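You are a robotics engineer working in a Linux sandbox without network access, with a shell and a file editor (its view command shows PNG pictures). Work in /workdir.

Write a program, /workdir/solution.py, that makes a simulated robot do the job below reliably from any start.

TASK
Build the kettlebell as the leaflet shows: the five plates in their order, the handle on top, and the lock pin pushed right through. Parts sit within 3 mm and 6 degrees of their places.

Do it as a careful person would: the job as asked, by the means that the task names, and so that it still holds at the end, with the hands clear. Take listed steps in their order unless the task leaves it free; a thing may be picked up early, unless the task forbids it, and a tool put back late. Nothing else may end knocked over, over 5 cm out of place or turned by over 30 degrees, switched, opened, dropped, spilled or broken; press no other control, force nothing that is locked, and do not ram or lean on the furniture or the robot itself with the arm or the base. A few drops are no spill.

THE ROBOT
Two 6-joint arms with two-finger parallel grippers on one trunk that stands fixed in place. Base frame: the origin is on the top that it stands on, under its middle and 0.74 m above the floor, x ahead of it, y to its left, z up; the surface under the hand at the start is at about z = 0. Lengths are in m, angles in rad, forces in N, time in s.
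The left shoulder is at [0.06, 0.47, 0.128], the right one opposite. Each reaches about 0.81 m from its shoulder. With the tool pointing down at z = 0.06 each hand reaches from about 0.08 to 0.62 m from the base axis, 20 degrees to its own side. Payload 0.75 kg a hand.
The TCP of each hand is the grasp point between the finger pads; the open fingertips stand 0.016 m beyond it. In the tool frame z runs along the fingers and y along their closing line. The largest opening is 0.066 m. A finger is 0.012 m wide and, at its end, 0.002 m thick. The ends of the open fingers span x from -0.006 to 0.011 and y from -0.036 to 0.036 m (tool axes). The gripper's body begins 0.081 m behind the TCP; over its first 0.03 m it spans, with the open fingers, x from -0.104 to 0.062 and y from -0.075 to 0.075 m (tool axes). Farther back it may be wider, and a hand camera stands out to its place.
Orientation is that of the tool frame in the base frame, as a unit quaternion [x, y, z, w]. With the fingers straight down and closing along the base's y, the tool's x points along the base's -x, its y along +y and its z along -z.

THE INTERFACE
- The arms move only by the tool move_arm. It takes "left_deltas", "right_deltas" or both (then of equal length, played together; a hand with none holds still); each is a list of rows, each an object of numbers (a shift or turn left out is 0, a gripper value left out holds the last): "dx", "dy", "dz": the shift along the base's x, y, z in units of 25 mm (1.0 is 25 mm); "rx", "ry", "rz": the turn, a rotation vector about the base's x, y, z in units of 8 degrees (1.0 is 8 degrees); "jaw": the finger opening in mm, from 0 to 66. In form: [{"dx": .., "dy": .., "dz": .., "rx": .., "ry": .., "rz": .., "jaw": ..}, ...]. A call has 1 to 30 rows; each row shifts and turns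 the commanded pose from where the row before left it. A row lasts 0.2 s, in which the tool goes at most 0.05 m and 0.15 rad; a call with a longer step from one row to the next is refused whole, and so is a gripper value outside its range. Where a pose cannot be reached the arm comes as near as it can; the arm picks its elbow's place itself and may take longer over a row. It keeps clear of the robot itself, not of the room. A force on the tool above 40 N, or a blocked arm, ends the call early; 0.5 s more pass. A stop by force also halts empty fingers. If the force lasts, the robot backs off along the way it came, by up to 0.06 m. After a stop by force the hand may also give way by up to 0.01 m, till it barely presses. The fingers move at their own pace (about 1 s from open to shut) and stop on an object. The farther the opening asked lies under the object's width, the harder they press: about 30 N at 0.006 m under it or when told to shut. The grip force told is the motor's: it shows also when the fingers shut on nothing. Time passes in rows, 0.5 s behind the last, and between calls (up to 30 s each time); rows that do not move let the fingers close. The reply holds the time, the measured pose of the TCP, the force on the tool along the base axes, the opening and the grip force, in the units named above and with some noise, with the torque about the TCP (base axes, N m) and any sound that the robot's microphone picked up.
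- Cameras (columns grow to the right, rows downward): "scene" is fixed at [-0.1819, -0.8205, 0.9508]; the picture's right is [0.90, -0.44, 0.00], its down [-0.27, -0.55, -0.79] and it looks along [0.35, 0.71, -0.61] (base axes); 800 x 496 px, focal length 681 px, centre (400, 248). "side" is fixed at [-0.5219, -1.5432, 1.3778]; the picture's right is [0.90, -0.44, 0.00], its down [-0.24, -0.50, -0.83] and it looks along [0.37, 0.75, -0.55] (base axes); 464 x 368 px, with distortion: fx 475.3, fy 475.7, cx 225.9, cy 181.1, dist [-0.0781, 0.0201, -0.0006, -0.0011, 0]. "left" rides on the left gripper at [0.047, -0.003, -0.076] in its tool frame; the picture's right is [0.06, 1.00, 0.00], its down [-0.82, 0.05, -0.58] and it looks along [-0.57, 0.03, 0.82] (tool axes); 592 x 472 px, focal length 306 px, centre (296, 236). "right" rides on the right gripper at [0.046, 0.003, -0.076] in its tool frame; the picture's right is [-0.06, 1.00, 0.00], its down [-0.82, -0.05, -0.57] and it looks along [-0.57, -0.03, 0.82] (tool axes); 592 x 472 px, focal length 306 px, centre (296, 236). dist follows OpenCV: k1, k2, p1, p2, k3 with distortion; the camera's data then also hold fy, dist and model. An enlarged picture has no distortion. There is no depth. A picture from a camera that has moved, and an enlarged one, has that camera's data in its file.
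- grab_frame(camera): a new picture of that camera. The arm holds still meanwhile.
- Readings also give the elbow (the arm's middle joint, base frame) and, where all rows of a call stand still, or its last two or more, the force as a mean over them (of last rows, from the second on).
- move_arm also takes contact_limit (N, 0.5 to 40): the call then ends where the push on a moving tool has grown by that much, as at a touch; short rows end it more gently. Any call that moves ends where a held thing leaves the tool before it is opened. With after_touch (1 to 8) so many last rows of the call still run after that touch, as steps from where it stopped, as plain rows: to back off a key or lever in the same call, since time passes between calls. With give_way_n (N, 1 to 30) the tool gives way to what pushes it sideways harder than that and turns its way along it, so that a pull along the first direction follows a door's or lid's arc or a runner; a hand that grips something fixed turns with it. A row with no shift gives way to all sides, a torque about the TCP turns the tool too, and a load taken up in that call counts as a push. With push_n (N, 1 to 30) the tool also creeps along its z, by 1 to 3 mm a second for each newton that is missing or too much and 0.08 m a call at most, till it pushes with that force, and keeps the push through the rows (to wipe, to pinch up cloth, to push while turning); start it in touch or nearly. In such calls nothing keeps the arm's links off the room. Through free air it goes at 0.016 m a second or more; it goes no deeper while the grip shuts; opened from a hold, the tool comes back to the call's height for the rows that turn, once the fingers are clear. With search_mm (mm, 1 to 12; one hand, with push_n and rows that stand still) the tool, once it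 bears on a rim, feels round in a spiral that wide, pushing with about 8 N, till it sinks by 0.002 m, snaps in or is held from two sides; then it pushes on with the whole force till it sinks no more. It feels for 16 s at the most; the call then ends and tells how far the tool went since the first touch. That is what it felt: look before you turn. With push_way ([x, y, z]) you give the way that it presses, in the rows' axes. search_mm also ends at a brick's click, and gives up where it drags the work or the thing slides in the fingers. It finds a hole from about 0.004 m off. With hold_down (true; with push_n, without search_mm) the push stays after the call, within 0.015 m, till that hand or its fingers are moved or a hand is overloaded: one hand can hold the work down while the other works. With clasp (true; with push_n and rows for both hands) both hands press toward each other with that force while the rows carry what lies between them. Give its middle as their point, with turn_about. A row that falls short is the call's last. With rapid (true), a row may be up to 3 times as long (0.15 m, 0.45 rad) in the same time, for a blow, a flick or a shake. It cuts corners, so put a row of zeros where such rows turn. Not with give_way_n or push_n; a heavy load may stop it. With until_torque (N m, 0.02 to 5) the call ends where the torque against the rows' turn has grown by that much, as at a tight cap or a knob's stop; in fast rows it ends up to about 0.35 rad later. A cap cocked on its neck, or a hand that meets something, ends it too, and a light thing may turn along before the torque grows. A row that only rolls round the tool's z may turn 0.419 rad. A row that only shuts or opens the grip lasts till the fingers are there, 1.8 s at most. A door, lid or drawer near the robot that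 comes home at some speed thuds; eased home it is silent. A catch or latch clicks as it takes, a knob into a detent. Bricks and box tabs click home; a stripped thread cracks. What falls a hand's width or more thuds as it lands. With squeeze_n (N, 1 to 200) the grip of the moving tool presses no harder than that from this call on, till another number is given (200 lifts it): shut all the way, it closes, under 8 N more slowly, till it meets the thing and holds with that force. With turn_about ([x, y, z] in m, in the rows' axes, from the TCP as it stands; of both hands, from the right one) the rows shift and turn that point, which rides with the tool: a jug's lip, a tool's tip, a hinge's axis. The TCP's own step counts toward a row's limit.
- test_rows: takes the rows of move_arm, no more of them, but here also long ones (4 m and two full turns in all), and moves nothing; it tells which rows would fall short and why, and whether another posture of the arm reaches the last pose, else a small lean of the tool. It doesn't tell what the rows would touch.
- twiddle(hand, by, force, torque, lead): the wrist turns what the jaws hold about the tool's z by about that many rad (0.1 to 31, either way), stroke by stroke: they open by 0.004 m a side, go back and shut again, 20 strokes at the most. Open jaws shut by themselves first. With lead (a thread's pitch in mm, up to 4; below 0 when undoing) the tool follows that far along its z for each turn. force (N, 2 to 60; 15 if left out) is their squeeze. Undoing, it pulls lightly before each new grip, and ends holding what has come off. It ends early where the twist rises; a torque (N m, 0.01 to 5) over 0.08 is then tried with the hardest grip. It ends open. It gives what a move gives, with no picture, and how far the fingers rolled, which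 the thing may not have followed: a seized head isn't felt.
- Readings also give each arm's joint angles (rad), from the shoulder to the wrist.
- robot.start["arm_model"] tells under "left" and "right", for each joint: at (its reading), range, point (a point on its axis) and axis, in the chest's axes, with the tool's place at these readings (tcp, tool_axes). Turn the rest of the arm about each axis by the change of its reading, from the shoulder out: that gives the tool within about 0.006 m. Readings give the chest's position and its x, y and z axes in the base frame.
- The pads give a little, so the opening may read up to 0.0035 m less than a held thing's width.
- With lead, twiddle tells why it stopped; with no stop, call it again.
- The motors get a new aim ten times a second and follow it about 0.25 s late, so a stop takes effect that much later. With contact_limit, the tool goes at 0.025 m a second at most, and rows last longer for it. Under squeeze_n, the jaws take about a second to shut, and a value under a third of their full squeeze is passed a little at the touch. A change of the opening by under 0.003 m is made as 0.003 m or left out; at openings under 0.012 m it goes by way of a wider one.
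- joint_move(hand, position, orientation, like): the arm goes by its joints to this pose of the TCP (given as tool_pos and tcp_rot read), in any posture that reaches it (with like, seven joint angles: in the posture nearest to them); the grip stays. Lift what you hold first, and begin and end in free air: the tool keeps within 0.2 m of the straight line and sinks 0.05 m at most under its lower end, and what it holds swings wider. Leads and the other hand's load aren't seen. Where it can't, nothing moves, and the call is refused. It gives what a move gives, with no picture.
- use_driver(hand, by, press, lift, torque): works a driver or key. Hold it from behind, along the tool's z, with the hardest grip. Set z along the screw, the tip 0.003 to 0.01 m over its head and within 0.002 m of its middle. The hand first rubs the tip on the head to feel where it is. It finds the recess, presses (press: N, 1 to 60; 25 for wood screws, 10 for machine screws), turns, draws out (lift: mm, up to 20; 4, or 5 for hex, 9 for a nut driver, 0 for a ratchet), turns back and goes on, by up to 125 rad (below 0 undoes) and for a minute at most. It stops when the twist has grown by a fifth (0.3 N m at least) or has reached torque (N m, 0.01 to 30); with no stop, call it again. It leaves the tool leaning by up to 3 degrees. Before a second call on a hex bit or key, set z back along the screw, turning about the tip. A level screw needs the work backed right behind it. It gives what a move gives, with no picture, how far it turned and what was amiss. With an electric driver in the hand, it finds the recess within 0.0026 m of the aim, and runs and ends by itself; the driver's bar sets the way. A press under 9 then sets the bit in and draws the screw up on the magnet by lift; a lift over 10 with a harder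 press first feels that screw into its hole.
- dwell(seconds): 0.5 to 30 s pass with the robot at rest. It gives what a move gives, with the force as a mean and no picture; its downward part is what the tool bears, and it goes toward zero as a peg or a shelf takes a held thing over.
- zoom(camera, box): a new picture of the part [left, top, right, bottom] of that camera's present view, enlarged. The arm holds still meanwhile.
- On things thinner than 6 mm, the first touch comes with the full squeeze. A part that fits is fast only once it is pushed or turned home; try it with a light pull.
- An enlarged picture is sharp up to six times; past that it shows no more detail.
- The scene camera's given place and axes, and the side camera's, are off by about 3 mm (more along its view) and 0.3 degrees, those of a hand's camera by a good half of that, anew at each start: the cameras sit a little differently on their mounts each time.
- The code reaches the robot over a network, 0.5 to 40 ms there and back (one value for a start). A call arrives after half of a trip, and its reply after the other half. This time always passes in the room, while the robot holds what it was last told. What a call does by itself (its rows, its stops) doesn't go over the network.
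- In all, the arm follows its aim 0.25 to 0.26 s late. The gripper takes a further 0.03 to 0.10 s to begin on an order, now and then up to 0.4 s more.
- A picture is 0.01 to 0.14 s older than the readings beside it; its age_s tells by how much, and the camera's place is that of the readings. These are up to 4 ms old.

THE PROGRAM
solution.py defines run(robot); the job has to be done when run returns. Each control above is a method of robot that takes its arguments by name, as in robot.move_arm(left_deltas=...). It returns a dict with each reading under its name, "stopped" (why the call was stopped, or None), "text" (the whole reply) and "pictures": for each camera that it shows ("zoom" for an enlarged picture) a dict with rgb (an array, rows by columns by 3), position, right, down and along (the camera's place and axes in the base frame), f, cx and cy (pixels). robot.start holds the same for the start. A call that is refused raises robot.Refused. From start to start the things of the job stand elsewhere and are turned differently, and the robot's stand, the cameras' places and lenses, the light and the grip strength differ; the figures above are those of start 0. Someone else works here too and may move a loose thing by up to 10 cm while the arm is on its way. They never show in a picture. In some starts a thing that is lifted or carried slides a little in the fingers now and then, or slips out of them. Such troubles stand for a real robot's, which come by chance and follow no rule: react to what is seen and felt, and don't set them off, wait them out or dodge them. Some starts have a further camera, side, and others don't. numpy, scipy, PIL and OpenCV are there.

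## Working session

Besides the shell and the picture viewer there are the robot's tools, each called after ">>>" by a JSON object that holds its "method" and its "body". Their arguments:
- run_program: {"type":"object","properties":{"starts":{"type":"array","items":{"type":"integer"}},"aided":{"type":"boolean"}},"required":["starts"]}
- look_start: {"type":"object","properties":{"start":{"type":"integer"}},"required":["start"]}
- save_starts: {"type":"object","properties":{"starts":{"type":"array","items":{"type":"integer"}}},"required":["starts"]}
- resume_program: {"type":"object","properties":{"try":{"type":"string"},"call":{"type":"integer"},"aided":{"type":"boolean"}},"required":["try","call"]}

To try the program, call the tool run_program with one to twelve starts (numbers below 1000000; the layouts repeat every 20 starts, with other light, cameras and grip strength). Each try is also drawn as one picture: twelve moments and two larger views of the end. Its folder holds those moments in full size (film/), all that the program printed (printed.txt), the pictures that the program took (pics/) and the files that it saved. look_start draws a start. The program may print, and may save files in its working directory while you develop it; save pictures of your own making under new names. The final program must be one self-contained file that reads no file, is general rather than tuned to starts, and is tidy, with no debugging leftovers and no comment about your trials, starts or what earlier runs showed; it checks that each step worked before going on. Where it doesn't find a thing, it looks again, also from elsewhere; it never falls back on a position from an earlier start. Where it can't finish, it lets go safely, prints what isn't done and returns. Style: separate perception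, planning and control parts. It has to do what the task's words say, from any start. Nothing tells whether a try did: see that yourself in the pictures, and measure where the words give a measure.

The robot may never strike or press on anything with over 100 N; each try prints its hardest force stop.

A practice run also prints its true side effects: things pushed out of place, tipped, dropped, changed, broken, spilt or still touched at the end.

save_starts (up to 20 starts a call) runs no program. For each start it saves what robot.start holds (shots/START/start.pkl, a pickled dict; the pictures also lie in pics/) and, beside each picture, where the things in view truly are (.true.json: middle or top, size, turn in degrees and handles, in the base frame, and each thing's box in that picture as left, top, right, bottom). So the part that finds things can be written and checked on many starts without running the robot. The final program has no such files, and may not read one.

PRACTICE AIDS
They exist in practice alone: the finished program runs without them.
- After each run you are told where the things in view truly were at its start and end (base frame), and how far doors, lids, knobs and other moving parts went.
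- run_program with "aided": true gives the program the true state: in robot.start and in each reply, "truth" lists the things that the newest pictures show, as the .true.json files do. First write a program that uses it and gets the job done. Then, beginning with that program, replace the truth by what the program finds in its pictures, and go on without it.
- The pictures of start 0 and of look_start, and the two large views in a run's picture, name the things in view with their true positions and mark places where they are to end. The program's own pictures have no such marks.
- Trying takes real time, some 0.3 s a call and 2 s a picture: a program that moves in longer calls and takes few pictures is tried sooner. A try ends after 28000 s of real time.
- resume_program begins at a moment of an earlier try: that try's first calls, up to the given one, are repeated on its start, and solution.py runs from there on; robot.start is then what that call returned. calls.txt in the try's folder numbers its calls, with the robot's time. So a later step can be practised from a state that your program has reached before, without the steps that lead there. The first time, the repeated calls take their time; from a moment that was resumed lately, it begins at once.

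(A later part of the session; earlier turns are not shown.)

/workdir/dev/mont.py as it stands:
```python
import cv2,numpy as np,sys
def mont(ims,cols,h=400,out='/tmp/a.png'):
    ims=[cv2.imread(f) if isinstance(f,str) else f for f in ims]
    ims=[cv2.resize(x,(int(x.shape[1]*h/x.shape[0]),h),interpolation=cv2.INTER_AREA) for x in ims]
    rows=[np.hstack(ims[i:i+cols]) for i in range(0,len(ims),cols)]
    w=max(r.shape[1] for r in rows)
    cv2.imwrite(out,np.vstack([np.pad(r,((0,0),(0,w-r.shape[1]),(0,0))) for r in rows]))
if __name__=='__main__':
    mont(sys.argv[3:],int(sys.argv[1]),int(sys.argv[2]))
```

```bash
cd /workdir; awk '/STEP 5/,0' runs/023_start4/out.txt | cut -c1-210 | grep -v "down " | head -120
```

```text
STEP 5 handle
  inspect handle [ 448.8 -120.9    0.1   -0.    -0.1   -2.5] [(array([ 446.2, -120.3,    0.1,    0.1,    0.1,   -2.3]), np.float64(5.0))]
  plan right 1.56 source [ 446.2 -120.3    0.1    0.1   -0.2  177.7] grasp [   3.5   -1.2  108.3    9.7 -133.3  -23.5] seat [354.4 130.6  87.    0.    0.  -90. ] pull None
    hover (array([ 0.1, -0.3,  0.4, -0.8,  0.4, -0.5]), 0.91, 73)
    hover (array([ 0.6,  0.6, -0.7,  0.5, -0.1,  0.2]), 0.99, 80)
    hover (array([-0.1,  0.1, -0.6,  0. , -0.4, -0. ]), 0.99, 76)
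    grip 0.0245 [-2.5 -2.7 -0.4]
      sight handle None part 1.00 48 [0.3 1.6 0.1 0.4 0.5 0.3] sd [1.1 1.1 1.2 0.4 0.9 0.4]
    gauge [0.3 1.6 0.1 0.4 0.5 0.3]
      sight handle anchor 0.00 0 [0. 0. 0. 0. 0. 0.] part 0.98 46 [ 0.   0.3 -0.   0.2  0.   0.1] sd [1.1 1.1 1.2 1.  0.4 0.5]
      sight handle anchor 0.94 96 [ 0.4 -0.1 -0.2  0.  -0.   0.2] part 0.95 223 [ 1.4 -1.1  0.8  0.5 -0.2 -0. ] sd [1.  1.  0.5 0.3 0.4 0.4]
    gauge [ 0.8 -0.2  1.   0.5 -0.3  0.1]
    in 46 17 [-2.4 -0.8 -4.3 -0.5  0.3  0.4] [ 6.4 10.7 -0.8] 0.0245
    in 42 13 [ 2.1 -0.   0.5 -0.   0.  -0.1] [ 7.6 13.4 -1.5] 0.0245
    in 38 9 [-0.7  1.5  1.4  0.4 -0.1  0.2] [ 9.1 13.5 -0.5] 0.0245
    in 34 5 [ 0.3  0.5  0.5  0.2 -0.3 -0.1] [ 2.8  5.6 -2.8] 0.0245
      sight handle anchor 0.00 0 [0. 0. 0. 0. 0. 0.] part 1.00 47 [-0.7  0.5 -1.  -0.3  0.2 -0. ] sd [1.1 1.1 1.2 1.  0.4 0.5]
      sight handle anchor 0.93 77 [ 0.6 -0.5  0.   0.1  0.   0.3] part 0.94 233 [ 1.9 -1.7  0.7  0.2 -0.3  0.1] sd [1.  1.  1.  0.3 0.4 0.3]
    gauge [ 0.3 -0.3 -0.5 -0.   0.   0.1]
    in 30 1 [ 0.3 -1.6  1.2 -0.2  0.   0.1] [-1.4 -2.8 -2.9] 0.0245
    in 26 -3 [-0.5  0.5  3.  -0.  -0.1  0.1] [ 1.1  1.9 -0.4] 0.0245
    in 22 -7 [ 0.9 -1.4  3.2 -0.3  0.1  0.1] [ 2.9  6.3 -1.2] 0.0245
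    in 18 -11 [-0.  -1.1  5.8 -0.3 -0.2  0. ] [ 7.6 12.8 -1.7] 0.0245
    in 14 -15 [-0.1 -1.4  4.8  0.1  0.  -0. ] [ 6.8 14.5 -1.3] 0.0245
    in 4 -25 [-0.4 -1.   2.9  0.1 -0.1 -0.1] [ 0.4 -0.1 -1.1] 0.0245
    in 0 -29 [-0.1 -1.8  3.9 -0.1  0.2 -0.2] [ 0.8  0.5 -1.2] 0.0245
    in -4 -33 [-0.2 -1.2  3.9 -0.1 -0.3 -0.1] [2.6 3.  1.8] 0.0245
    in -8 -37 [ 0.2 -0.7  8.   0.   0.  -0.3] [0.1 0.1 2.3] 0.0245
    in -12 -41 [ 1.   2.3 11.5  0.8 -0.3 -0.1] [2.3 4.  9.7] 0.0245
      sight handle anchor 0.00 0 [0. 0. 0. 0. 0. 0.] part 1.00 64 [-0.2 -0.2 -2.5 -0.2  0.4 -0.2] sd [1.1 1.3 1.8 0.8 0.5 0.4]
  SEATED handle [ 0.7  1.4 -2.7  0.5  0.1 -0.2]
SETBACK: the handle part doesn't sit right.
    kettlebell [(array([ 0.2,  0.2, -0.8, -0.3, -0.2, -0.1]), 0.71, 130)]
    kettlebell [(array([-0.5, -0.4, -0.4, -0. ,  0.4,  0.1]), 0.73, 384), (array([-51.1,   6.5,  -3.1,   0.1,  -0. ,  -1.2]), 0.12, 61), (array([-0.5, -0.3, -0.4, -0. ,  0.3,  0.1]), 0.73, 384)]
  recover [354.4 130.6   0.    0.    0.   90. ] [(array([355.5, 131.7,  85.9,   0.1,  -0.1,  89.7]), np.float64(7.0))]
      sight handle anchor 0.97 34 [ 0.1  0.   0.3 -0.   0.   0. ] part 0.96 128 [ 0.2 -2.6  0.6 -0.3  0.  -0.1] sd [1.1 1.1 1.1 0.4 0.4 0.4]
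      sight handle anchor 1.00 40 [ 0.  -0.3 -0.2 -0.  -0.  -0.1] part 0.97 109 [-0. -0.  0. -0. -0. -0.] sd [1.1 1.3 1.1 0.4 0.4 0.4]
  SEATED handle [ 1.  -0.3 -0.7  0.  -0.  -0.4]
STEP 6 pin
  plan right 0.49 source [ 323.1 -200.1   16.7    0.2  -13.1    1.7] grasp [ -20.5    0.     7.8 -173.9    0.   -46.6] seat [326.4 130.6 101.   30.    0.    0. ] pull None
    hover (array([ 2. ,  1.7, -0.8, -0.7,  3.1, -1.6]), 0.99, 95)
    hover (array([-0.9, -0.2,  2.5,  4.8, -3.5,  0.7]), 0.97, 118)
    hover (array([-0. , -0.1, -0.3, -2.2,  0.1, -0.4]), 0.97, 149)
    grip 0.0205 [-2.4 -3.5  2.1]
      sight pin None part 0.93 111 [ 0.6  0.5 -0.8  1.4  0.8  0.2] sd [1.  1.  1.1 4.1 1.  1. ]
    gauge [ 0.6  0.5 -0.8  1.4  0.8  0.2]
      sight pin anchor 1.00 35 [ 0.4  0.  -0.1 -0.  -0.  -0. ] part 0.93 113 [-0.  -0.1  0.2  0.7 -0.1 -0.2] sd [1.  1.  1.1 3.7 0.8 0.6]
    gauge [-0.  -0.1  0.2  0.7 -0.1 -0.2]
    in 68 4 [ 2.3 -0.3 -8.9 -0.8 -0.1 -0.5] [-0.6 -3.8 -1.9] 0.0205
      sight pin anchor 0.97 39 [ 0.6 -0.  -0.1 -0.  -0.  -0.1] part 0.94 114 [ 0.   0.  -0.   0.1  0.  -0.1] sd [1.  1.  1.1 3.7 0.8 0.6]
    gauge [ 0.   0.  -0.   0.1  0.  -0.1]
    in 64 0 [ 0.3  0.5 -4.5 -0.2 -0.2  0.2] [ 1.8 11.7 -0.5] 0.0205
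    in 60 -4 [-0.   1.  -0.9 -0.1 -0.1  0.3] [ 0.2 -2.2 -3.5] 0.0205
    in 56 -8 [-2.3  1.9  2.3  0.8  0.6 -0.4] [-1.5  1.5 -3.2] 0.0205
    in 52 -12 [ 0.6  0.1  0.9 -0.1 -0.3  0.3] [0.1 2.4 2.1] 0.0205
    in 48 -16 [-0.6  0.6 -0.  -0.1 -0.2  0.4] [-3.4 -9.7  2.4] 0.0205
    in 38 -26 [-3.1  1.9 -1.1  0.1  0.   0.4] [ -5.  -11.2   2.1] 0.0205
    in 28 -36 [ 0.1  1.5 -1.3 -0.1 -0.2  0.5] [-2.7 -8.9  1.6] 0.0205
    in 18 -46 [-2.5  1.5 -1.4 -0.3 -0.4  0.8] [-3.9 -9.   1.4] 0.0205
    in 8 -56 [-11.4   2.6  -1.4  -0.    0.5   0.5] [-10.6 -10.8   4.3] 0.0205
    in 4 -60 [-8.7  2.5 -1.   0.3  0.6  0.2] [ -9.9 -14.4   4. ] 0.0205
    in 0 -64 [-7.2  2.  -1.2  0.2  0.3  0.2] [ -6.1 -11.6   1.9] 0.0205
    in -4 -68 [-6.4  1.7 -0.7  0.2  0.3  0.3] [-5.  -8.7  2.5] 0.0205
    in -8 -72 [-7.6  2.  -0.7  0.2  0.3  0.3] [ -8.7 -13.8   3.1] 0.0205
    in -12 -76 [-11.6   2.3  -0.7   0.2   0.5   0.4] [-13.  -19.6   6.1] 0.0205
    in -16 -80 [-15.6   2.7  -0.4  -0.1   1.1  -0. ] [-16.4 -24.6   5.5] 0.0205
      sight pin anchor 0.85 128 [-0.3  1.3  0.6  0.4  0.1 -1.9] part 0.93 43 [ 0.  -1.1 -2.8 -0.   2.8  2.5] sd [0.3 0.9 1.3 4.8 2.2 1.6]
  SEATED pin [ 0.3  1.5 -3.1 -0.   3.9  2.2]
```

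```bash
cd /workdir && awk '/STEP 6/,0' runs/023_start0/out.txt | cut -c1-250 | grep -v "down " | head -60
```

```text
STEP 6 pin
  sweep []
  sweep []
  sweep [('pin', array([ 311.2, -197.3,   16.6,    0.8,  -12.9,    6.9]))]
  inspect pin [ 311.2 -197.3   16.6    0.8  -12.9    6.9] [(array([ 313.1, -195.4,   16.6,   -0.2,  -12.9,   -1.6]), np.float64(5.0))]
  plan right 0.48 source [ 313.1 -195.4   16.6   -0.2  -12.9   -1.6] grasp [ -20.5    0.     7.8 -173.9    0.   -46.6] seat [308.8 134.9 101.   30.    0.3   1. ] pull None
    hover (array([ 1. ,  0.6, -0.9, -4.1,  3.1,  1.8]), 0.99, 90)
    hover (array([-0.6, -0.1,  0.6, -1.1,  0.6, -0.6]), 0.96, 116)
    hover (array([-0. , -0.2,  1.3, -1.9, -3.6, -0.2]), 0.99, 151)
    grip 0.0206 [-1.4 -6.2  2.2]
      sight pin None part 0.97 111 [-0.   0.8 -0.4  1.8  0.1 -0.2] sd [1.  1.  1.1 4.4 0.9 1.1]
    gauge [-0.   0.8 -0.4  1.8  0.1 -0.2]
      sight pin anchor 1.00 31 [ 1.1 -0.5 -0.  -0.   0.  -0. ] part 0.99 114 [-0.  -0.1  0.1  2.7 -0.   0.2] sd [1.  1.  1.1 3.4 0.8 0.6]
    gauge [-0.  -0.1  0.1  2.7 -0.   0.2]
    in 73 9 [  0.7  -0.1 -12.   -1.1   0.   -0.1] [ -1.6 -11.3  -1.8] 0.0206
    in 69 5 [-0.8  1.8  3.8  0.5 -0.   0.3] [ 1.   8.9 -1.7] 0.0206
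      sight pin anchor 1.00 34 [ 0.9 -0.5  0.1 -0.   0.  -0. ] part 1.00 116 [ 0.  -0.  -0.  -0.  -0.1  0. ] sd [1.  1.  1.1 4.1 0.9 0.6]
    gauge [ 0.  -0.  -0.  -0.  -0.1  0. ]
    in 65 1 [ 0.7  0.1 -1.  -0.3 -0.2  0.1] [ -2.1 -12.   -1.5] 0.0206
    in 61 -3 [ 0.1  0.2 -0.1  0.1  0.2 -0.1] [-2.  -7.1 -2.3] 0.0206
    in 57 -7 [-1.6  1.1  0.6  0.1 -0.   0.2] [-2.4 -7.7  0.2] 0.0206
    in 53 -11 [-4.1  0.9 -0.2  0.1  0.2  0.2] [-4.  -9.5  0. ] 0.0206
    in 49 -15 [-0.9 -0.2 -1.2 -0.3  0.   0.2] [ -1.4 -11.3  -1.3] 0.0206
    in 39 -25 [-0.8  0.5 -1.  -0.1  0.1  0.3] [ -3.  -10.   -0.1] 0.0206
    in 29 -35 [-0.7 -0.1 -0.7 -0.1  0.1  0.3] [ -3.8 -10.2  -0.3] 0.0206
    in 19 -45 [-2.1 -0.3 -0.6 -0.4 -0.1  0.4] [ -3.9 -10.   -0.8] 0.0206
    in 9 -55 [-2.2  0.5 -0.4 -0.  -0.1  0.1] [ -4.6 -10.9   0.2] 0.0206
    in 5 -59 [-2.4  0.6 -0.1  0.  -0.   0.2] [ -5.6 -14.    0.4] 0.0206
    in 1 -63 [-4.1  0.4 -0.3  0.  -0.1  0.3] [ -5.5 -12.7   0.6] 0.0206
    in -3 -67 [-4.2  0.2 -0.1 -0.1 -0.   0.2] [ -5.6 -13.1   0.1] 0.0206
    in -7 -71 [-5.7  0.6  0.1 -0.1  0.2  0. ] [ -8.3 -17.2   0.8] 0.0206
    in -11 -75 [-10.    1.4  -0.1   0.1   1.1  -0.3] [-12.7 -25.8   2.5] 0.0206
    in -15 -79 [-14.1   1.8  -0.2   0.2   1.3  -0.5] [-14.3 -19.7   5.7] 0.0206
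      sight pin anchor 0.40 56 [ 0.7 -0.2  0.4  0.2 -1.  -0.1] part 0.95 42 [-0.7  0.8 -3.7  0.3  5.3  3.2] sd [1.  1.3 1.7 4.8 2.7 1.8]
  SEATED pin [-0.1  2.8 -3.8 -0.1  6.6  2.3]
SETBACK: the pin part doesn't sit right.
    kettlebell [(array([ 0.2, -0.1, -0.2, -0.1,  0.1, -3.2]), 0.82, 153), (array([-0. , -0.9,  0. , -0.5,  0.1, -3.3]), 0.83, 154), (array([-376.8,  364.1,   -0.2,   -0.9,   -0.7,   85.3]), 0.13, 22), (array([-395.5,  412.5,    0.9,   -0.3,   -0.2,  
    kettlebell [(array([-0.4,  0.7,  0.9,  0.4,  0.3,  0.9]), 0.65, 409), (array([-0.4,  0.4,  1. ,  0.2,  0.3,  0.8]), 0.64, 402), (array([ 24.7, -39.7,  -2.7,  -1.4,  -0.5,  63.2]), 0.12, 65), (array([184.3, -36.2,   3.5,  -0.1,   0.4, -73.7]), 0.1
    kettlebell [(array([-1.2,  0.9,  2.5,  0.6,  0.1, -2.2]), 0.62, 176), (array([-1.3,  0.6,  2.8,  0.4,  0. , -2.2]), 0.63, 175), (array([-0.9, 56.4,  0.9, -1. ,  0.8, -2.3]), 0.25, 70), (array([  48.9, -107.7,    1.3,   -0.6,   -0. ,   39. ]), 0.1
    kettlebell [(array([-0.6,  1.9,  2.6,  1.6, -0.2, -0.7]), 0.78, 235), (array([-0.6,  1.6,  2.6,  1.3, -0.2, -1. ]), 0.76, 231), (array([ 26.4,  36.5,  -0.4,  -0.2,   0.5, -59.8]), 0.18, 29), (array([-29.7,  57.7,  -5.3,  -0.6,  -0.9,  -2.5]), 0.1
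    kettlebell [(array([ 0.4, -1.8,  1.2,  0.5,  0.2, -1.5]), 0.68, 426), (array([  6.4,  -3.4,  -1.7,  -0.1,   1.2, -10.8]), 0.32, 204), (array([26.5, 23.7, -3.2, -0.9,  0.1, 42.5]), 0.14, 64), (array([ 25.2, -64.2,   0.9,  -0.6,  -0.3,  46.1]), 0.1
    kettlebell [(array([ 0.6, -0.1,  2.6,  0.6,  0.1, -3.7]), 0.76, 149), (array([-12.1,  -2.3,   1.9,  -1. ,   0.5,   0.8]), 0.39, 70), (array([252. , -71.4,   0.3,  -0.7,   0.1,   0.3]), 0.17, 14), (array([302.7,  97.2,   0.5,  -0.6,  -0.7,  84.3])
    kettlebell [(array([-0.4,  0.7,  0.7,  0.7,  0.3,  1.7]), 0.63, 399), (array([-0.4,  0.5,  1. ,  0.6,  0.2,  1.5]), 0.63, 397), (array([ 31.6, -77.3,   4. ,  -0.6,  -0.7,  49.4]), 0.13, 48), (array([17.5, 34.6, -0.6, -1.6,  0.5, 52.4]), 0.12, 54)
    kettlebell [(array([ 0.3, -2.2,  0.4, -0.7,  0.6,  0.8]), 0.86, 63), (array([15.2, 10.2, -0.4, -0.6, -0.3, 26.4]), 0.29, 24), (array([-292.3,  283.3,    0.5,   -0.6,   -0.6,   67.3]), 0.06, 4), (array([-234.2,  341.6,   -1.2,   -0.7,   -0.4,   39
    kettlebell [(array([-0.4,  2.6,  0.8,  0.7,  0.3, -2.8]), 0.61, 378), (array([-0.1,  2.2,  1.2,  0.5,  0. , -3.4]), 0.59, 369), (array([ 33.7, -72.8,   1.7,  -0.1,  -1.1,  47.1]), 0.11, 48), (array([ 29.1, -33.6,   0.1,  -0.2,  -0.1,  75.6]), 0.1
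    kettlebell [(array([ 0.,  0.,  0.,  0., -0.,  0.]), 0.0, 0), (array([-328.6,  -85.9,   -0.9,   -0.9,    0. ,  -30.6]), 0.23, 30), (array([-424.9,   99.9,    0.4,   -0.7,    0.1,  -43.7]), 0.09, 14), (array([-314.3, -154.1,    0.3,   -0.6,   -0.2,
    kettlebell [(array([ 0.,  0.,  0.,  0., -0.,  0.]), 0.0, 0), (array([230.6, 262.9,   0.7,  -0.5,   0.8, -76. ]), 0.1, 12), (array([257.7, 224.4,  -0.6,  -0.5,  -0.6,  69.2]), 0.06, 9), (array([328.5, 253.6,  -0.5,  -0.5,  -0.6,  75.2]), 0.11, 20)
    kettlebell [(array([ 1. ,  0.3, -0.5, -0.5,  0.1, -2.8]), 0.68, 156), (array([-304.6, -157.7,    0.9,   -0.8,    0.4,  -80.4]), 0.14, 16), (array([ 17.3,  -9.2,   1.1,  -0.6,   0.4, -26.5]), 0.25, 28), (array([-47.2, -23. ,  -0.3,  -0.6,  -0.5,  
    kettlebell [(array([-0.3,  1.8, -0.3,  0.3,  0. ,  0. ]), 0.91, 82), (array([  8.4, -47. ,   2.2,  -0.8,   0.4,  18.7]), 0.18, 18), (array([ 220.7, -105.4,   -0.2,   -0.6,    0.4,  -49. ]), 0.1, 12), (array([ 69.1, -25.5,   0.5,  -0.8,   0.2, -32
    kettlebell [(array([-0.2, -1.7,  1. ,  0.5,  0.3, -2.1]), 0.66, 409), (array([-0.2, -2.1,  1.2,  0.3,  0.2, -2.3]), 0.65, 404), (array([ 30.3, -78. ,   2.1,   0.1,  -0.2,  44.5]), 0.15, 58), (array([ 29.1, -37.5,   0.2,  -0.1,  -0.4,  73.5]), 0.1
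    kettlebell [(array([ 0.,  0.,  0., -0.,  0., -0.]), 0.0, 0), (array([-221.8,  348.9,   -0.3,   -0.5,   -0.5,   57.2]), 0.15, 15), (array([-277.5,  283. ,    0.1,   -0.8,   -0.3,   57.7]), 0.09, 8), (array([-247.8,  311. ,   -0.1,   -0.6,   -0. , 
    kettlebell [(array([ 0.,  0.,  0., -0.,  0., -0.]), 0.0, 0), (array([-377.1, -124. ,   -2. ,   -0. ,   -1.5,   55.2]), 0.19, 20), (array([-360.8,  -84.1,    0.2,   -0.8,   -0.1,  -18.8]), 0.04, 8), (array([-280.9, -130. ,   -0. ,   -0.6,    0.4, 
    kettlebell [(array([ 0.,  0.,  0., -0.,  0., -0.]), 0.0, 0), (array([-140.4, -547.2,    0.3,   -0.7,   -0.1,   13.9]), 0.02, 4), (array([  22.7, -724.7,   -0.4,   -0.6,    0.3,  -46.5]), 0.03, 8), (array([  85.3, -719.2,    0. ,   -0.7,   -0.3,  
    kettlebell [(array([ 0.,  0.,  0., -0.,  0., -0.]), 0.0, 0), (array([ 158.8, -663.6,    0.5,   -0.7,    0.2,  -38. ]), 0.05, 7), (array([ 211.4, -662.2,    0. ,   -0.7,   -0. ,   13.1]), 0.03, 3)]
    kettlebell [(array([ 0.,  0.,  0., -0.,  0., -0.]), 0.0, 0), (array([-282.6, -579.9,    2. ,   -1.1,   -0. ,  -48.2]), 0.13, 29), (array([-260.5, -534.8,    0.8,   -0.6,    0.2,   10.4]), 0.12, 12), (array([-327.1, -577.2,    0.4,   -0.7,   -0.1,
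SETBACK: the kettlebell is nowhere to be seen.
    kettlebell [(array([ 0.2, -0.1, -0.3, -0.1,  0.1, -3.2]), 0.81, 151), (array([ 0. , -0.7, -0.1, -0.5,  0.1, -3.3]), 0.83, 154), (array([ 109.6, -226. ,   -0.7,   -0.6,    0.5,  -66.4]), 0.55, 17), (array([-395.1,  415.9,   -0.3,   -0.1,   -0.2,  
    kettlebell [(array([0. , 0.7, 1.2, 0.5, 0.2, 0.9]), 0.61, 379), (array([0.1, 0.3, 1.5, 0.3, 0. , 0.6]), 0.61, 381), (array([ 29.5, -76.8,   1.9,   0.1,  -0.5,  45.3]), 0.15, 57), (array([ 29.1, -35.6,   2.4,  -0.7,   0.1,  78.9]), 0.14, 63), (arr
    kettlebell [(array([-1.5,  0.5,  2.6,  0.5,  0.1, -2.2]), 0.61, 173), (array([-1.5,  0.3,  2.8,  0.4,  0.1, -2.2]), 0.61, 171), (array([ -2.4,  64. ,   0.7,  -0.5,   0.6, -74.4]), 0.15, 15), (array([  49.4, -108.5,    0.6,   -0.7,    0.1,   39.6]
    kettlebell [(array([-0.4,  2.2,  2.8,  1.6, -0.2, -0.6]), 0.75, 224), (array([-0.4,  1.8,  2.8,  1.3, -0.2, -0.9]), 0.77, 229), (array([ 27.9,  35.7,  -0.7,  -0.7,   0.3, -63.3]), 0.2, 31), (array([-27.2,  53.5,  -4.2,  -0.6,  -0.3, -22.4]), 0.12
```

```bash
cd /workdir && awk '/STEP 6/,0' runs/023_start7/out.txt | cut -c1-200 | grep -v "down \|kettlebell \[" | head -150
```

```text
STEP 6 pin
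  inspect pin [ 166.6 -248.5   16.7    1.6  -13.    14.3] [(array([ 166.7, -249.6,   16.7,   -0.3,  -13.1,   -2.5]), np.float64(5.0))]
  plan right 0.98 source [ 166.7 -249.6   16.7   -0.3  -13.1   -2.5] grasp [-17.9   0.    8.8   0.  168.    0. ] seat [168.2  80.3 101.   15.    0.    0.2] pull None
    hover (array([-1.2,  1.3,  0.1, -5.2,  0.1,  1.4]), 0.98, 115)
    hover (array([-0. , -0.3, -0.1, -0.3,  0. , -0. ]), 0.99, 138)
    hover (array([-0.2,  0.1,  0.2, -1.2, -0.1, -0.2]), 0.98, 165)
    grip 0.0205 [-2.   1.7  5. ]
      sight pin None part 0.99 118 [ 0.6 -0.4 -0.4 -0.  -0.1  0.1] sd [1.  1.  1.  3.6 0.4 0.9]
    gauge [ 0.6 -0.4 -0.4 -0.  -0.1  0.1]
      sight pin anchor 0.73 22 [-0.1 -0.5 -0.2 -0.  -0.2  0. ] part 0.86 95 [ 0.1 -0.3 -1.7  1.3  2.9 -0.7] sd [1.1 1.  1.1 4.  0.5 0.4]
    gauge [ 0.1 -0.3 -1.7  1.3  2.9 -0.7]
    in 68 4 [ 3.1  0.7  4.1  0.5 -0.  -0.4] [-0.4 14.5  0.6] 0.0205
      sight pin anchor 0.79 23 [-0.2 -0.2 -0.3  0.  -0.1 -0. ] part 0.86 94 [-0.2  0.  -0.1  0.6  1.6 -0.1] sd [1.1 1.  1.1 4.  0.4 0.4]
    gauge [-0.2  0.  -0.1  0.6  1.6 -0.1]
    in 64 0 [-0.5  1.1 -0.8  1.   1.4  0.2] [ 0.5 -4.5  0.1] 0.0205
    in 60 -4 [-2.7  1.6 -0.7  0.3  0.   0.4] [-0.3  3.2  3.3] 0.0205
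    in 56 -8 [-4.6  0.9 -0.8  0.  -0.1  0.4] [-2.9  2.7  1.7] 0.0205
    in 52 -12 [-2.6  0.5 -0.4 -0.   0.   0.2] [-0.6 10.7  0.3] 0.0205
    in 48 -16 [ 0.1 -0.3 -0.1  0.1  0.   0.3] [ 0.2  8.8 -1.2] 0.0205
    in 38 -26 [-0.4 -0.4 -0.8 -0.  -0.1  0.3] [ -1.4 -11.9  -1.5] 0.0205
    in 28 -36 [-1.   0.1 -0.8 -0.  -0.2  0.2] [ -1.  -14.9  -2.6] 0.0205
    in 18 -46 [-2.   0.6 -0.9  0.  -0.2  0.1] [-1.1 -4.   0.7] 0.0205
    in 8 -56 [-2.4  1.1 -0.4  0.   0.  -0.2] [-1.7 -8.2  1.9] 0.0205
    in 4 -60 [-0.7  0.6 -0.7 -0.1  0.   0.3] [-0.1 16.2  1.2] 0.0205
    in 0 -64 [-1.8  0.6 -0.5 -0.  -0.1  0.5] [ 0.  10.9 -2. ] 0.0205
    in -4 -68 [-4.7  0.7 -0.3  0.1  0.3  0.6] [-2.7 -5.9 -3.2] 0.0205
    in -8 -72 [-8.7  0.7 -0.3 -0.1  0.3  0.6] [ -5.4 -11.8  -1.5] 0.0205
    in -12 -76 [-12.7   0.8  -0.5  -0.1   0.3   0.6] [ -7.9 -12.8   4.5] 0.0205
    in -16 -80 [-16.6   1.1  -0.8  -0.2   0.7   0.7] [-10.  -21.1   0.3] 0.0205
      sight pin anchor 0.72 115 [-2.2 -0.3  1.1 -0.   0.7  0.2] part 0.68 44 [-1.7 -1.6  1.2 -0.9  0.  -1.6] sd [1.1 1.  1.2 4.  3.1 0.8]
  SEATED pin [-2.8 -0.4  0.4 -0.   0.7 -0.9]
SETBACK: the pin part doesn't sit right.
  recover [196.2  80.4   0.    0.    0.   90.2] [(array([167.4,  88.2,  95.1,   0.5,   1.1,   5. ]), np.float64(6.0))]
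  plan left 0.44 source [167.4  88.2  95.1   0.5   1.1   5. ] grasp [-20.5   0.    7.8   0.  150.    0. ] seat [168.2  80.3 101.  -30.   -0.    0.2] pull None
    hover (array([ 0.1, -8. ,  6.4,  2.4, -0.9, -4.1]), 0.98, 43)
    hover (array([-1.4,  0.1,  0.5, -0.9, -3. , -0.5]), 0.8, 57)
    hover (array([-3.9, -0.2,  1.9, -3. , -8.5, -0.9]), 0.66, 68)
  plan left 0.47 source [162.2  80.1 103.9 -16.1 -11.2  -1.6] grasp [ -20.5    0.     7.8 -173.9    0.   -46.6] seat [168.2  80.3 101.  -30.   -0.    0.2] pull None
    hover (array([ 4.7, -0.3, -1.7,  1.5, 10.5, -0.1]), 0.88, 42)
    hover (array([ 0.3, -1.3, -3.9, -0.4,  7. , -1.8]), 0.92, 46)
    hover (array([ -0.3,   0.9,   2.6,   0.4, -11.2,   4.2]), 0.99, 68)
  plan left 0.46 source [166.9  79.5 100.9 -14.6  -5.2   1.5] grasp [ -20.5    0.     7.8 -173.9    0.   -46.6] seat [168.2  80.3 101.  -30.   -0.    0.2] pull None
    hover (array([ 0.7,  0.4, -0.2,  1.1,  5.3, -1.8]), 0.88, 36)
    hover (array([-0.3, -1.3, -3.5, -0.9,  7.1, -2.5]), 0.92, 46)
    hover (array([ -0.3,   0.8,   3.1,   0.3, -12.4,   4.2]), 0.96, 67)
  plan left 0.46 source [167.   79.4 100.3 -14.1  -5.1   1.3] grasp [ -20.5    0.     7.8 -173.9    0.   -46.6] seat [168.2  80.3 101.  -30.   -0.    0.2] pull None
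    hover (array([ 0.4,  0.4,  0.8,  1.4,  4.7, -1.6]), 0.88, 37)
    hover (array([ 0.2, -0.9, -2.9, -0.5,  7.2, -1.8]), 0.94, 47)
    hover (array([ -0.5,   0.5,   2.5,   0.4, -11.8,   3.2]), 0.99, 68)
  plan left 0.46 source [167.   79.5 100.8 -12.8  -5.    1.1] grasp [ -20.5    0.     7.8 -173.9    0.   -46.6] seat [168.2  80.3 101.  -30.   -0.    0.2] pull None
    hover (array([ 0.1, -0.2, -0.5, -1.1,  6.1, -1.7]), 0.88, 38)
    hover (array([ 0.1, -1. , -3. ,  0.2,  7.7, -2.9]), 0.9, 47)
    hover (array([ -0.2,   1. ,   2.8,   2.6, -12.4,   3.8]), 1.0, 68)
SETBACK: the pin part doesn't get within reach of its seat.
  recover [196.2  80.4   0.    0.    0.   90.2] [(array([167.6,  90.5,  93.5,   0.6,   4. ,   8.6]), np.float64(6.0))]
  plan left 0.47 source [167.6  90.5  93.5   0.6   4.    8.6] grasp [-20.5   0.    7.8   0.  150.    0. ] seat [168.2  80.3 101.  -30.   -0.    0.2] pull None
    hover None
SETBACK: the pin part isn't where it was.
SETBACK: the kettlebell is nowhere to be seen.
  recover [196.2  80.4   0.    0.    0.   90.2] [(array([167.4,  92.5,  92.1,  -2.1,   9.3,  17.5]), np.float64(7.0))]
  plan left 0.59 source [167.4  92.5  92.1  27.6  13.6  14.7] grasp [-21.8   0.    6.9   0.  140.    0. ] seat [168.2  80.3 101.  -30.   -0.    0.2] pull None
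    hover None
SETBACK: the pin part isn't where it was.
  recover [195.   81.4   0.    0.    0.   90.3] [(array([168.6,  73.5,  96.3,  -0. ,   4.5,  -8.1]), np.float64(7.0))]
  plan left 0.53 source [168.6  73.5  96.3  -0.    4.5  -8.1] grasp [-21.8   0.    6.9   0.  140.    0. ] seat [167.1  81.3 101.  -30.   -0.1   0.3] pull None
    hover (array([-1.7,  7. ,  5.2,  4.2, -3.8,  8.4]), 0.95, 42)
    hover (array([-0.7,  0. ,  0.1,  2. , -2.4,  0.2]), 0.82, 41)
    hover (array([ 0. , -0. , -0.3,  0.7, -0.5,  0. ]), 0.94, 64)
    grip 0.0205 [-1.4 -1.8  3.1]
      sight pin anchor 0.89 55 [ 0.3 -1.   1.4  0.4 -0.4 -0.4] part 0.97 34 [-1.8 -0.   0.  -1.   2.  -0.6] sd [2.2 1.  1.1 3.3 2.1 0.7]
    gauge [-1.8 -0.   0.  -1.   2.  -0.6]
    in -1 -65 [-3.9 -0.6  0.6 -0.2  0.1 -0.2] [-1.   4.3  1. ] 0.0205
    in -5 -69 [-8.  -0.7  0.2 -0.2  0.1 -0.2] [-10.9  -4.2   9.2] 0.0205
    in -9 -73 [-11.9  -0.9   0.1  -0.3   0.3  -0.3] [-12.   -3.6   8. ] 0.0205
    in -13 -77 [-15.6  -1.2   0.1  -0.4   0.8  -1. ] [-17.2  -2.3   6.9] 0.0205
      sight pin anchor 0.82 142 [ 0.6 -1.2  2.1 -0.2  0.5 -0.4] part 0.83 39 [-0.8  1.6 -1.9  0.7 -1.8  1.7] sd [1.3 0.4 1.1 4.3 3.  0.8]
  SEATED pin [-3.1  0.5 -1.7  0.  -1.   0.7]
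SETBACK: the pin part doesn't sit right.
  recover [195.   81.4   0.    0.    0.   90.3] [(array([167.3,  87.9,  95.7,   0.2,   1.6,   5. ]), np.float64(6.0))]
  plan left 0.47 source [167.3  87.9  95.7   0.2   1.6   5. ] grasp [-20.5   0.    7.8   0.  150.    0. ] seat [167.3  81.3 101.  -30.   -0.1   0.3] pull None
    hover (array([-0.6, -7.7,  6.4, -2.8, -2.1, -4.5]), 0.98, 44)
    hover (array([-0.4,  0.3,  0. , -0.3,  0.1, -0.3]), 0.92, 46)
    hover (array([-2.7,  0.1,  0.8,  1.3, -5.5,  0.2]), 0.75, 65)
    grip 0.0203 [-0.9 -1.3  4. ]
    gauge None
SETBACK: the pin part doesn't show in the hand.
SETBACK: the kettlebell is nowhere to be seen.
SETBACK: the kettlebell is nowhere to be seen.
SETBACK: the kettlebell is nowhere to be seen.
SETBACK: the kettlebell is nowhere to be seen.
SETBACK: the kettlebell is nowhere to be seen.
      sight pin None part 0.85 74 [ 2.8 -0.1 -2.9  1.3  5.9  0.1] sd [1.1 1.  1.1 3.2 0.8 1. ]
    gauge [ 2.8 -0.1 -2.9  1.3  5.9  0.1]
    in 46 46 [ 2.1  1.9 -2.4  0.3 -0.2  0.5] [-1.   0.1  1.1] 0.0204
    in 42 42 [ 0.7 -0.7  0.  -0.2 -0.2  0.1] [ 1.3 -0.9  2.5] 0.0204
    in 38 38 [-0.9  1.  -2.5  0.3  0.1 -0.1] [-2.8  4.   1.1] 0.0204
    in 34 34 [-0.5  1.6 -1.5  0.5  0.3 -0.1] [-2.7  3.9  0.8] 0.0204
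    in 30 30 [ 1.3 -1.4  2.6 -0.4 -0.2  0.1] [ 0.1 -1.4  2.1] 0.0204
    in 26 26 [-0.7 -0.4 -0.1 -0.3 -0.   0.2] [-0.5  0.7  0.9] 0.0204
    in 22 22 [-0.4 -0.4  0.1 -0.   0.2  0. ] [-4.1  4.4  0.8] 0.0204
    in 18 18 [ 1.  -0.5  0.3 -0.2 -0.2  0.1] [ 0.6 -1.5  2.8] 0.0204
    in 14 14 [-0.3 -0.8  0.3 -0.1  0.3  0. ] [ 0.4 -1.1  2.4] 0.0204
    in 10 10 [-1.  -0.7 -0.3  0.2  0.2 -0.4] [-0.3 -0.6  3.6] 0.0204
    in 6 6 [ 1.6  0.4 -0.3  0.  -0.3  0.3] [ 0.5 -1.2  2.4] 0.0204
      sight pin None part 1.00 87 [-0.4  0.4  0.3  0.4 -0.2 -0.1] sd [1.  1.1 1.  2.5 2.4 0.6]
    gauge [-0.4  0.4  0.3  0.4 -0.2 -0.1]
    in 2 2 [-0.1  1.3  1.3  0.2 -0.2  0.2] [ 0.4 -1.   1.6] 0.0204
    in -2 -2 [ 0.1  0.3  2.2 -0.  -0.2 -0.2] [-3.5  6.1  5.1] 0.0204
    in -6 -6 [ 1.3 -1.1  6.2 -0.5 -0.4  0. ] [ 0.6  3.  14.6] 0.0204
```

View /workdir/runs/023_start7/film.png

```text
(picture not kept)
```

```bash
cd /workdir && ls runs/023_start4/pics/*.png | tail -22 | tr '\n' ' '; python3 dev/mont.py 4 330 $(ls runs/023_start4/pics/*zoom*.png | tail -6) $(ls runs/023_start7/pics/*zoom*.png | sed -n '19,24p')
```

```text
runs/023_start4/pics/442_right.png runs/023_start4/pics/446_right.png runs/023_start4/pics/449_right.png runs/023_start4/pics/454_right.png runs/023_start4/pics/455_zoom.png runs/023_start4/pics/461_right.png runs/023_start4/pics/462_zoom.png runs/023_start4/pics/476_right.png runs/023_start4/pics/477_zoom.png runs/023_start4/pics/482_scene.png runs/023_start4/pics/484_left.png runs/023_start4/pics/488_right.png runs/023_start4/pics/493_right.png runs/023_start4/pics/496_right.png runs/023_start4/pics/500_right.png runs/023_start4/pics/503_right.png runs/023_start4/pics/508_right.png runs/023_start4/pics/509_zoom.png runs/023_start4/pics/512_right.png runs/023_start4/pics/513_zoom.png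 runs/023_start4/pics/532_right.png runs/023_start4/pics/533_zoom.png 
```

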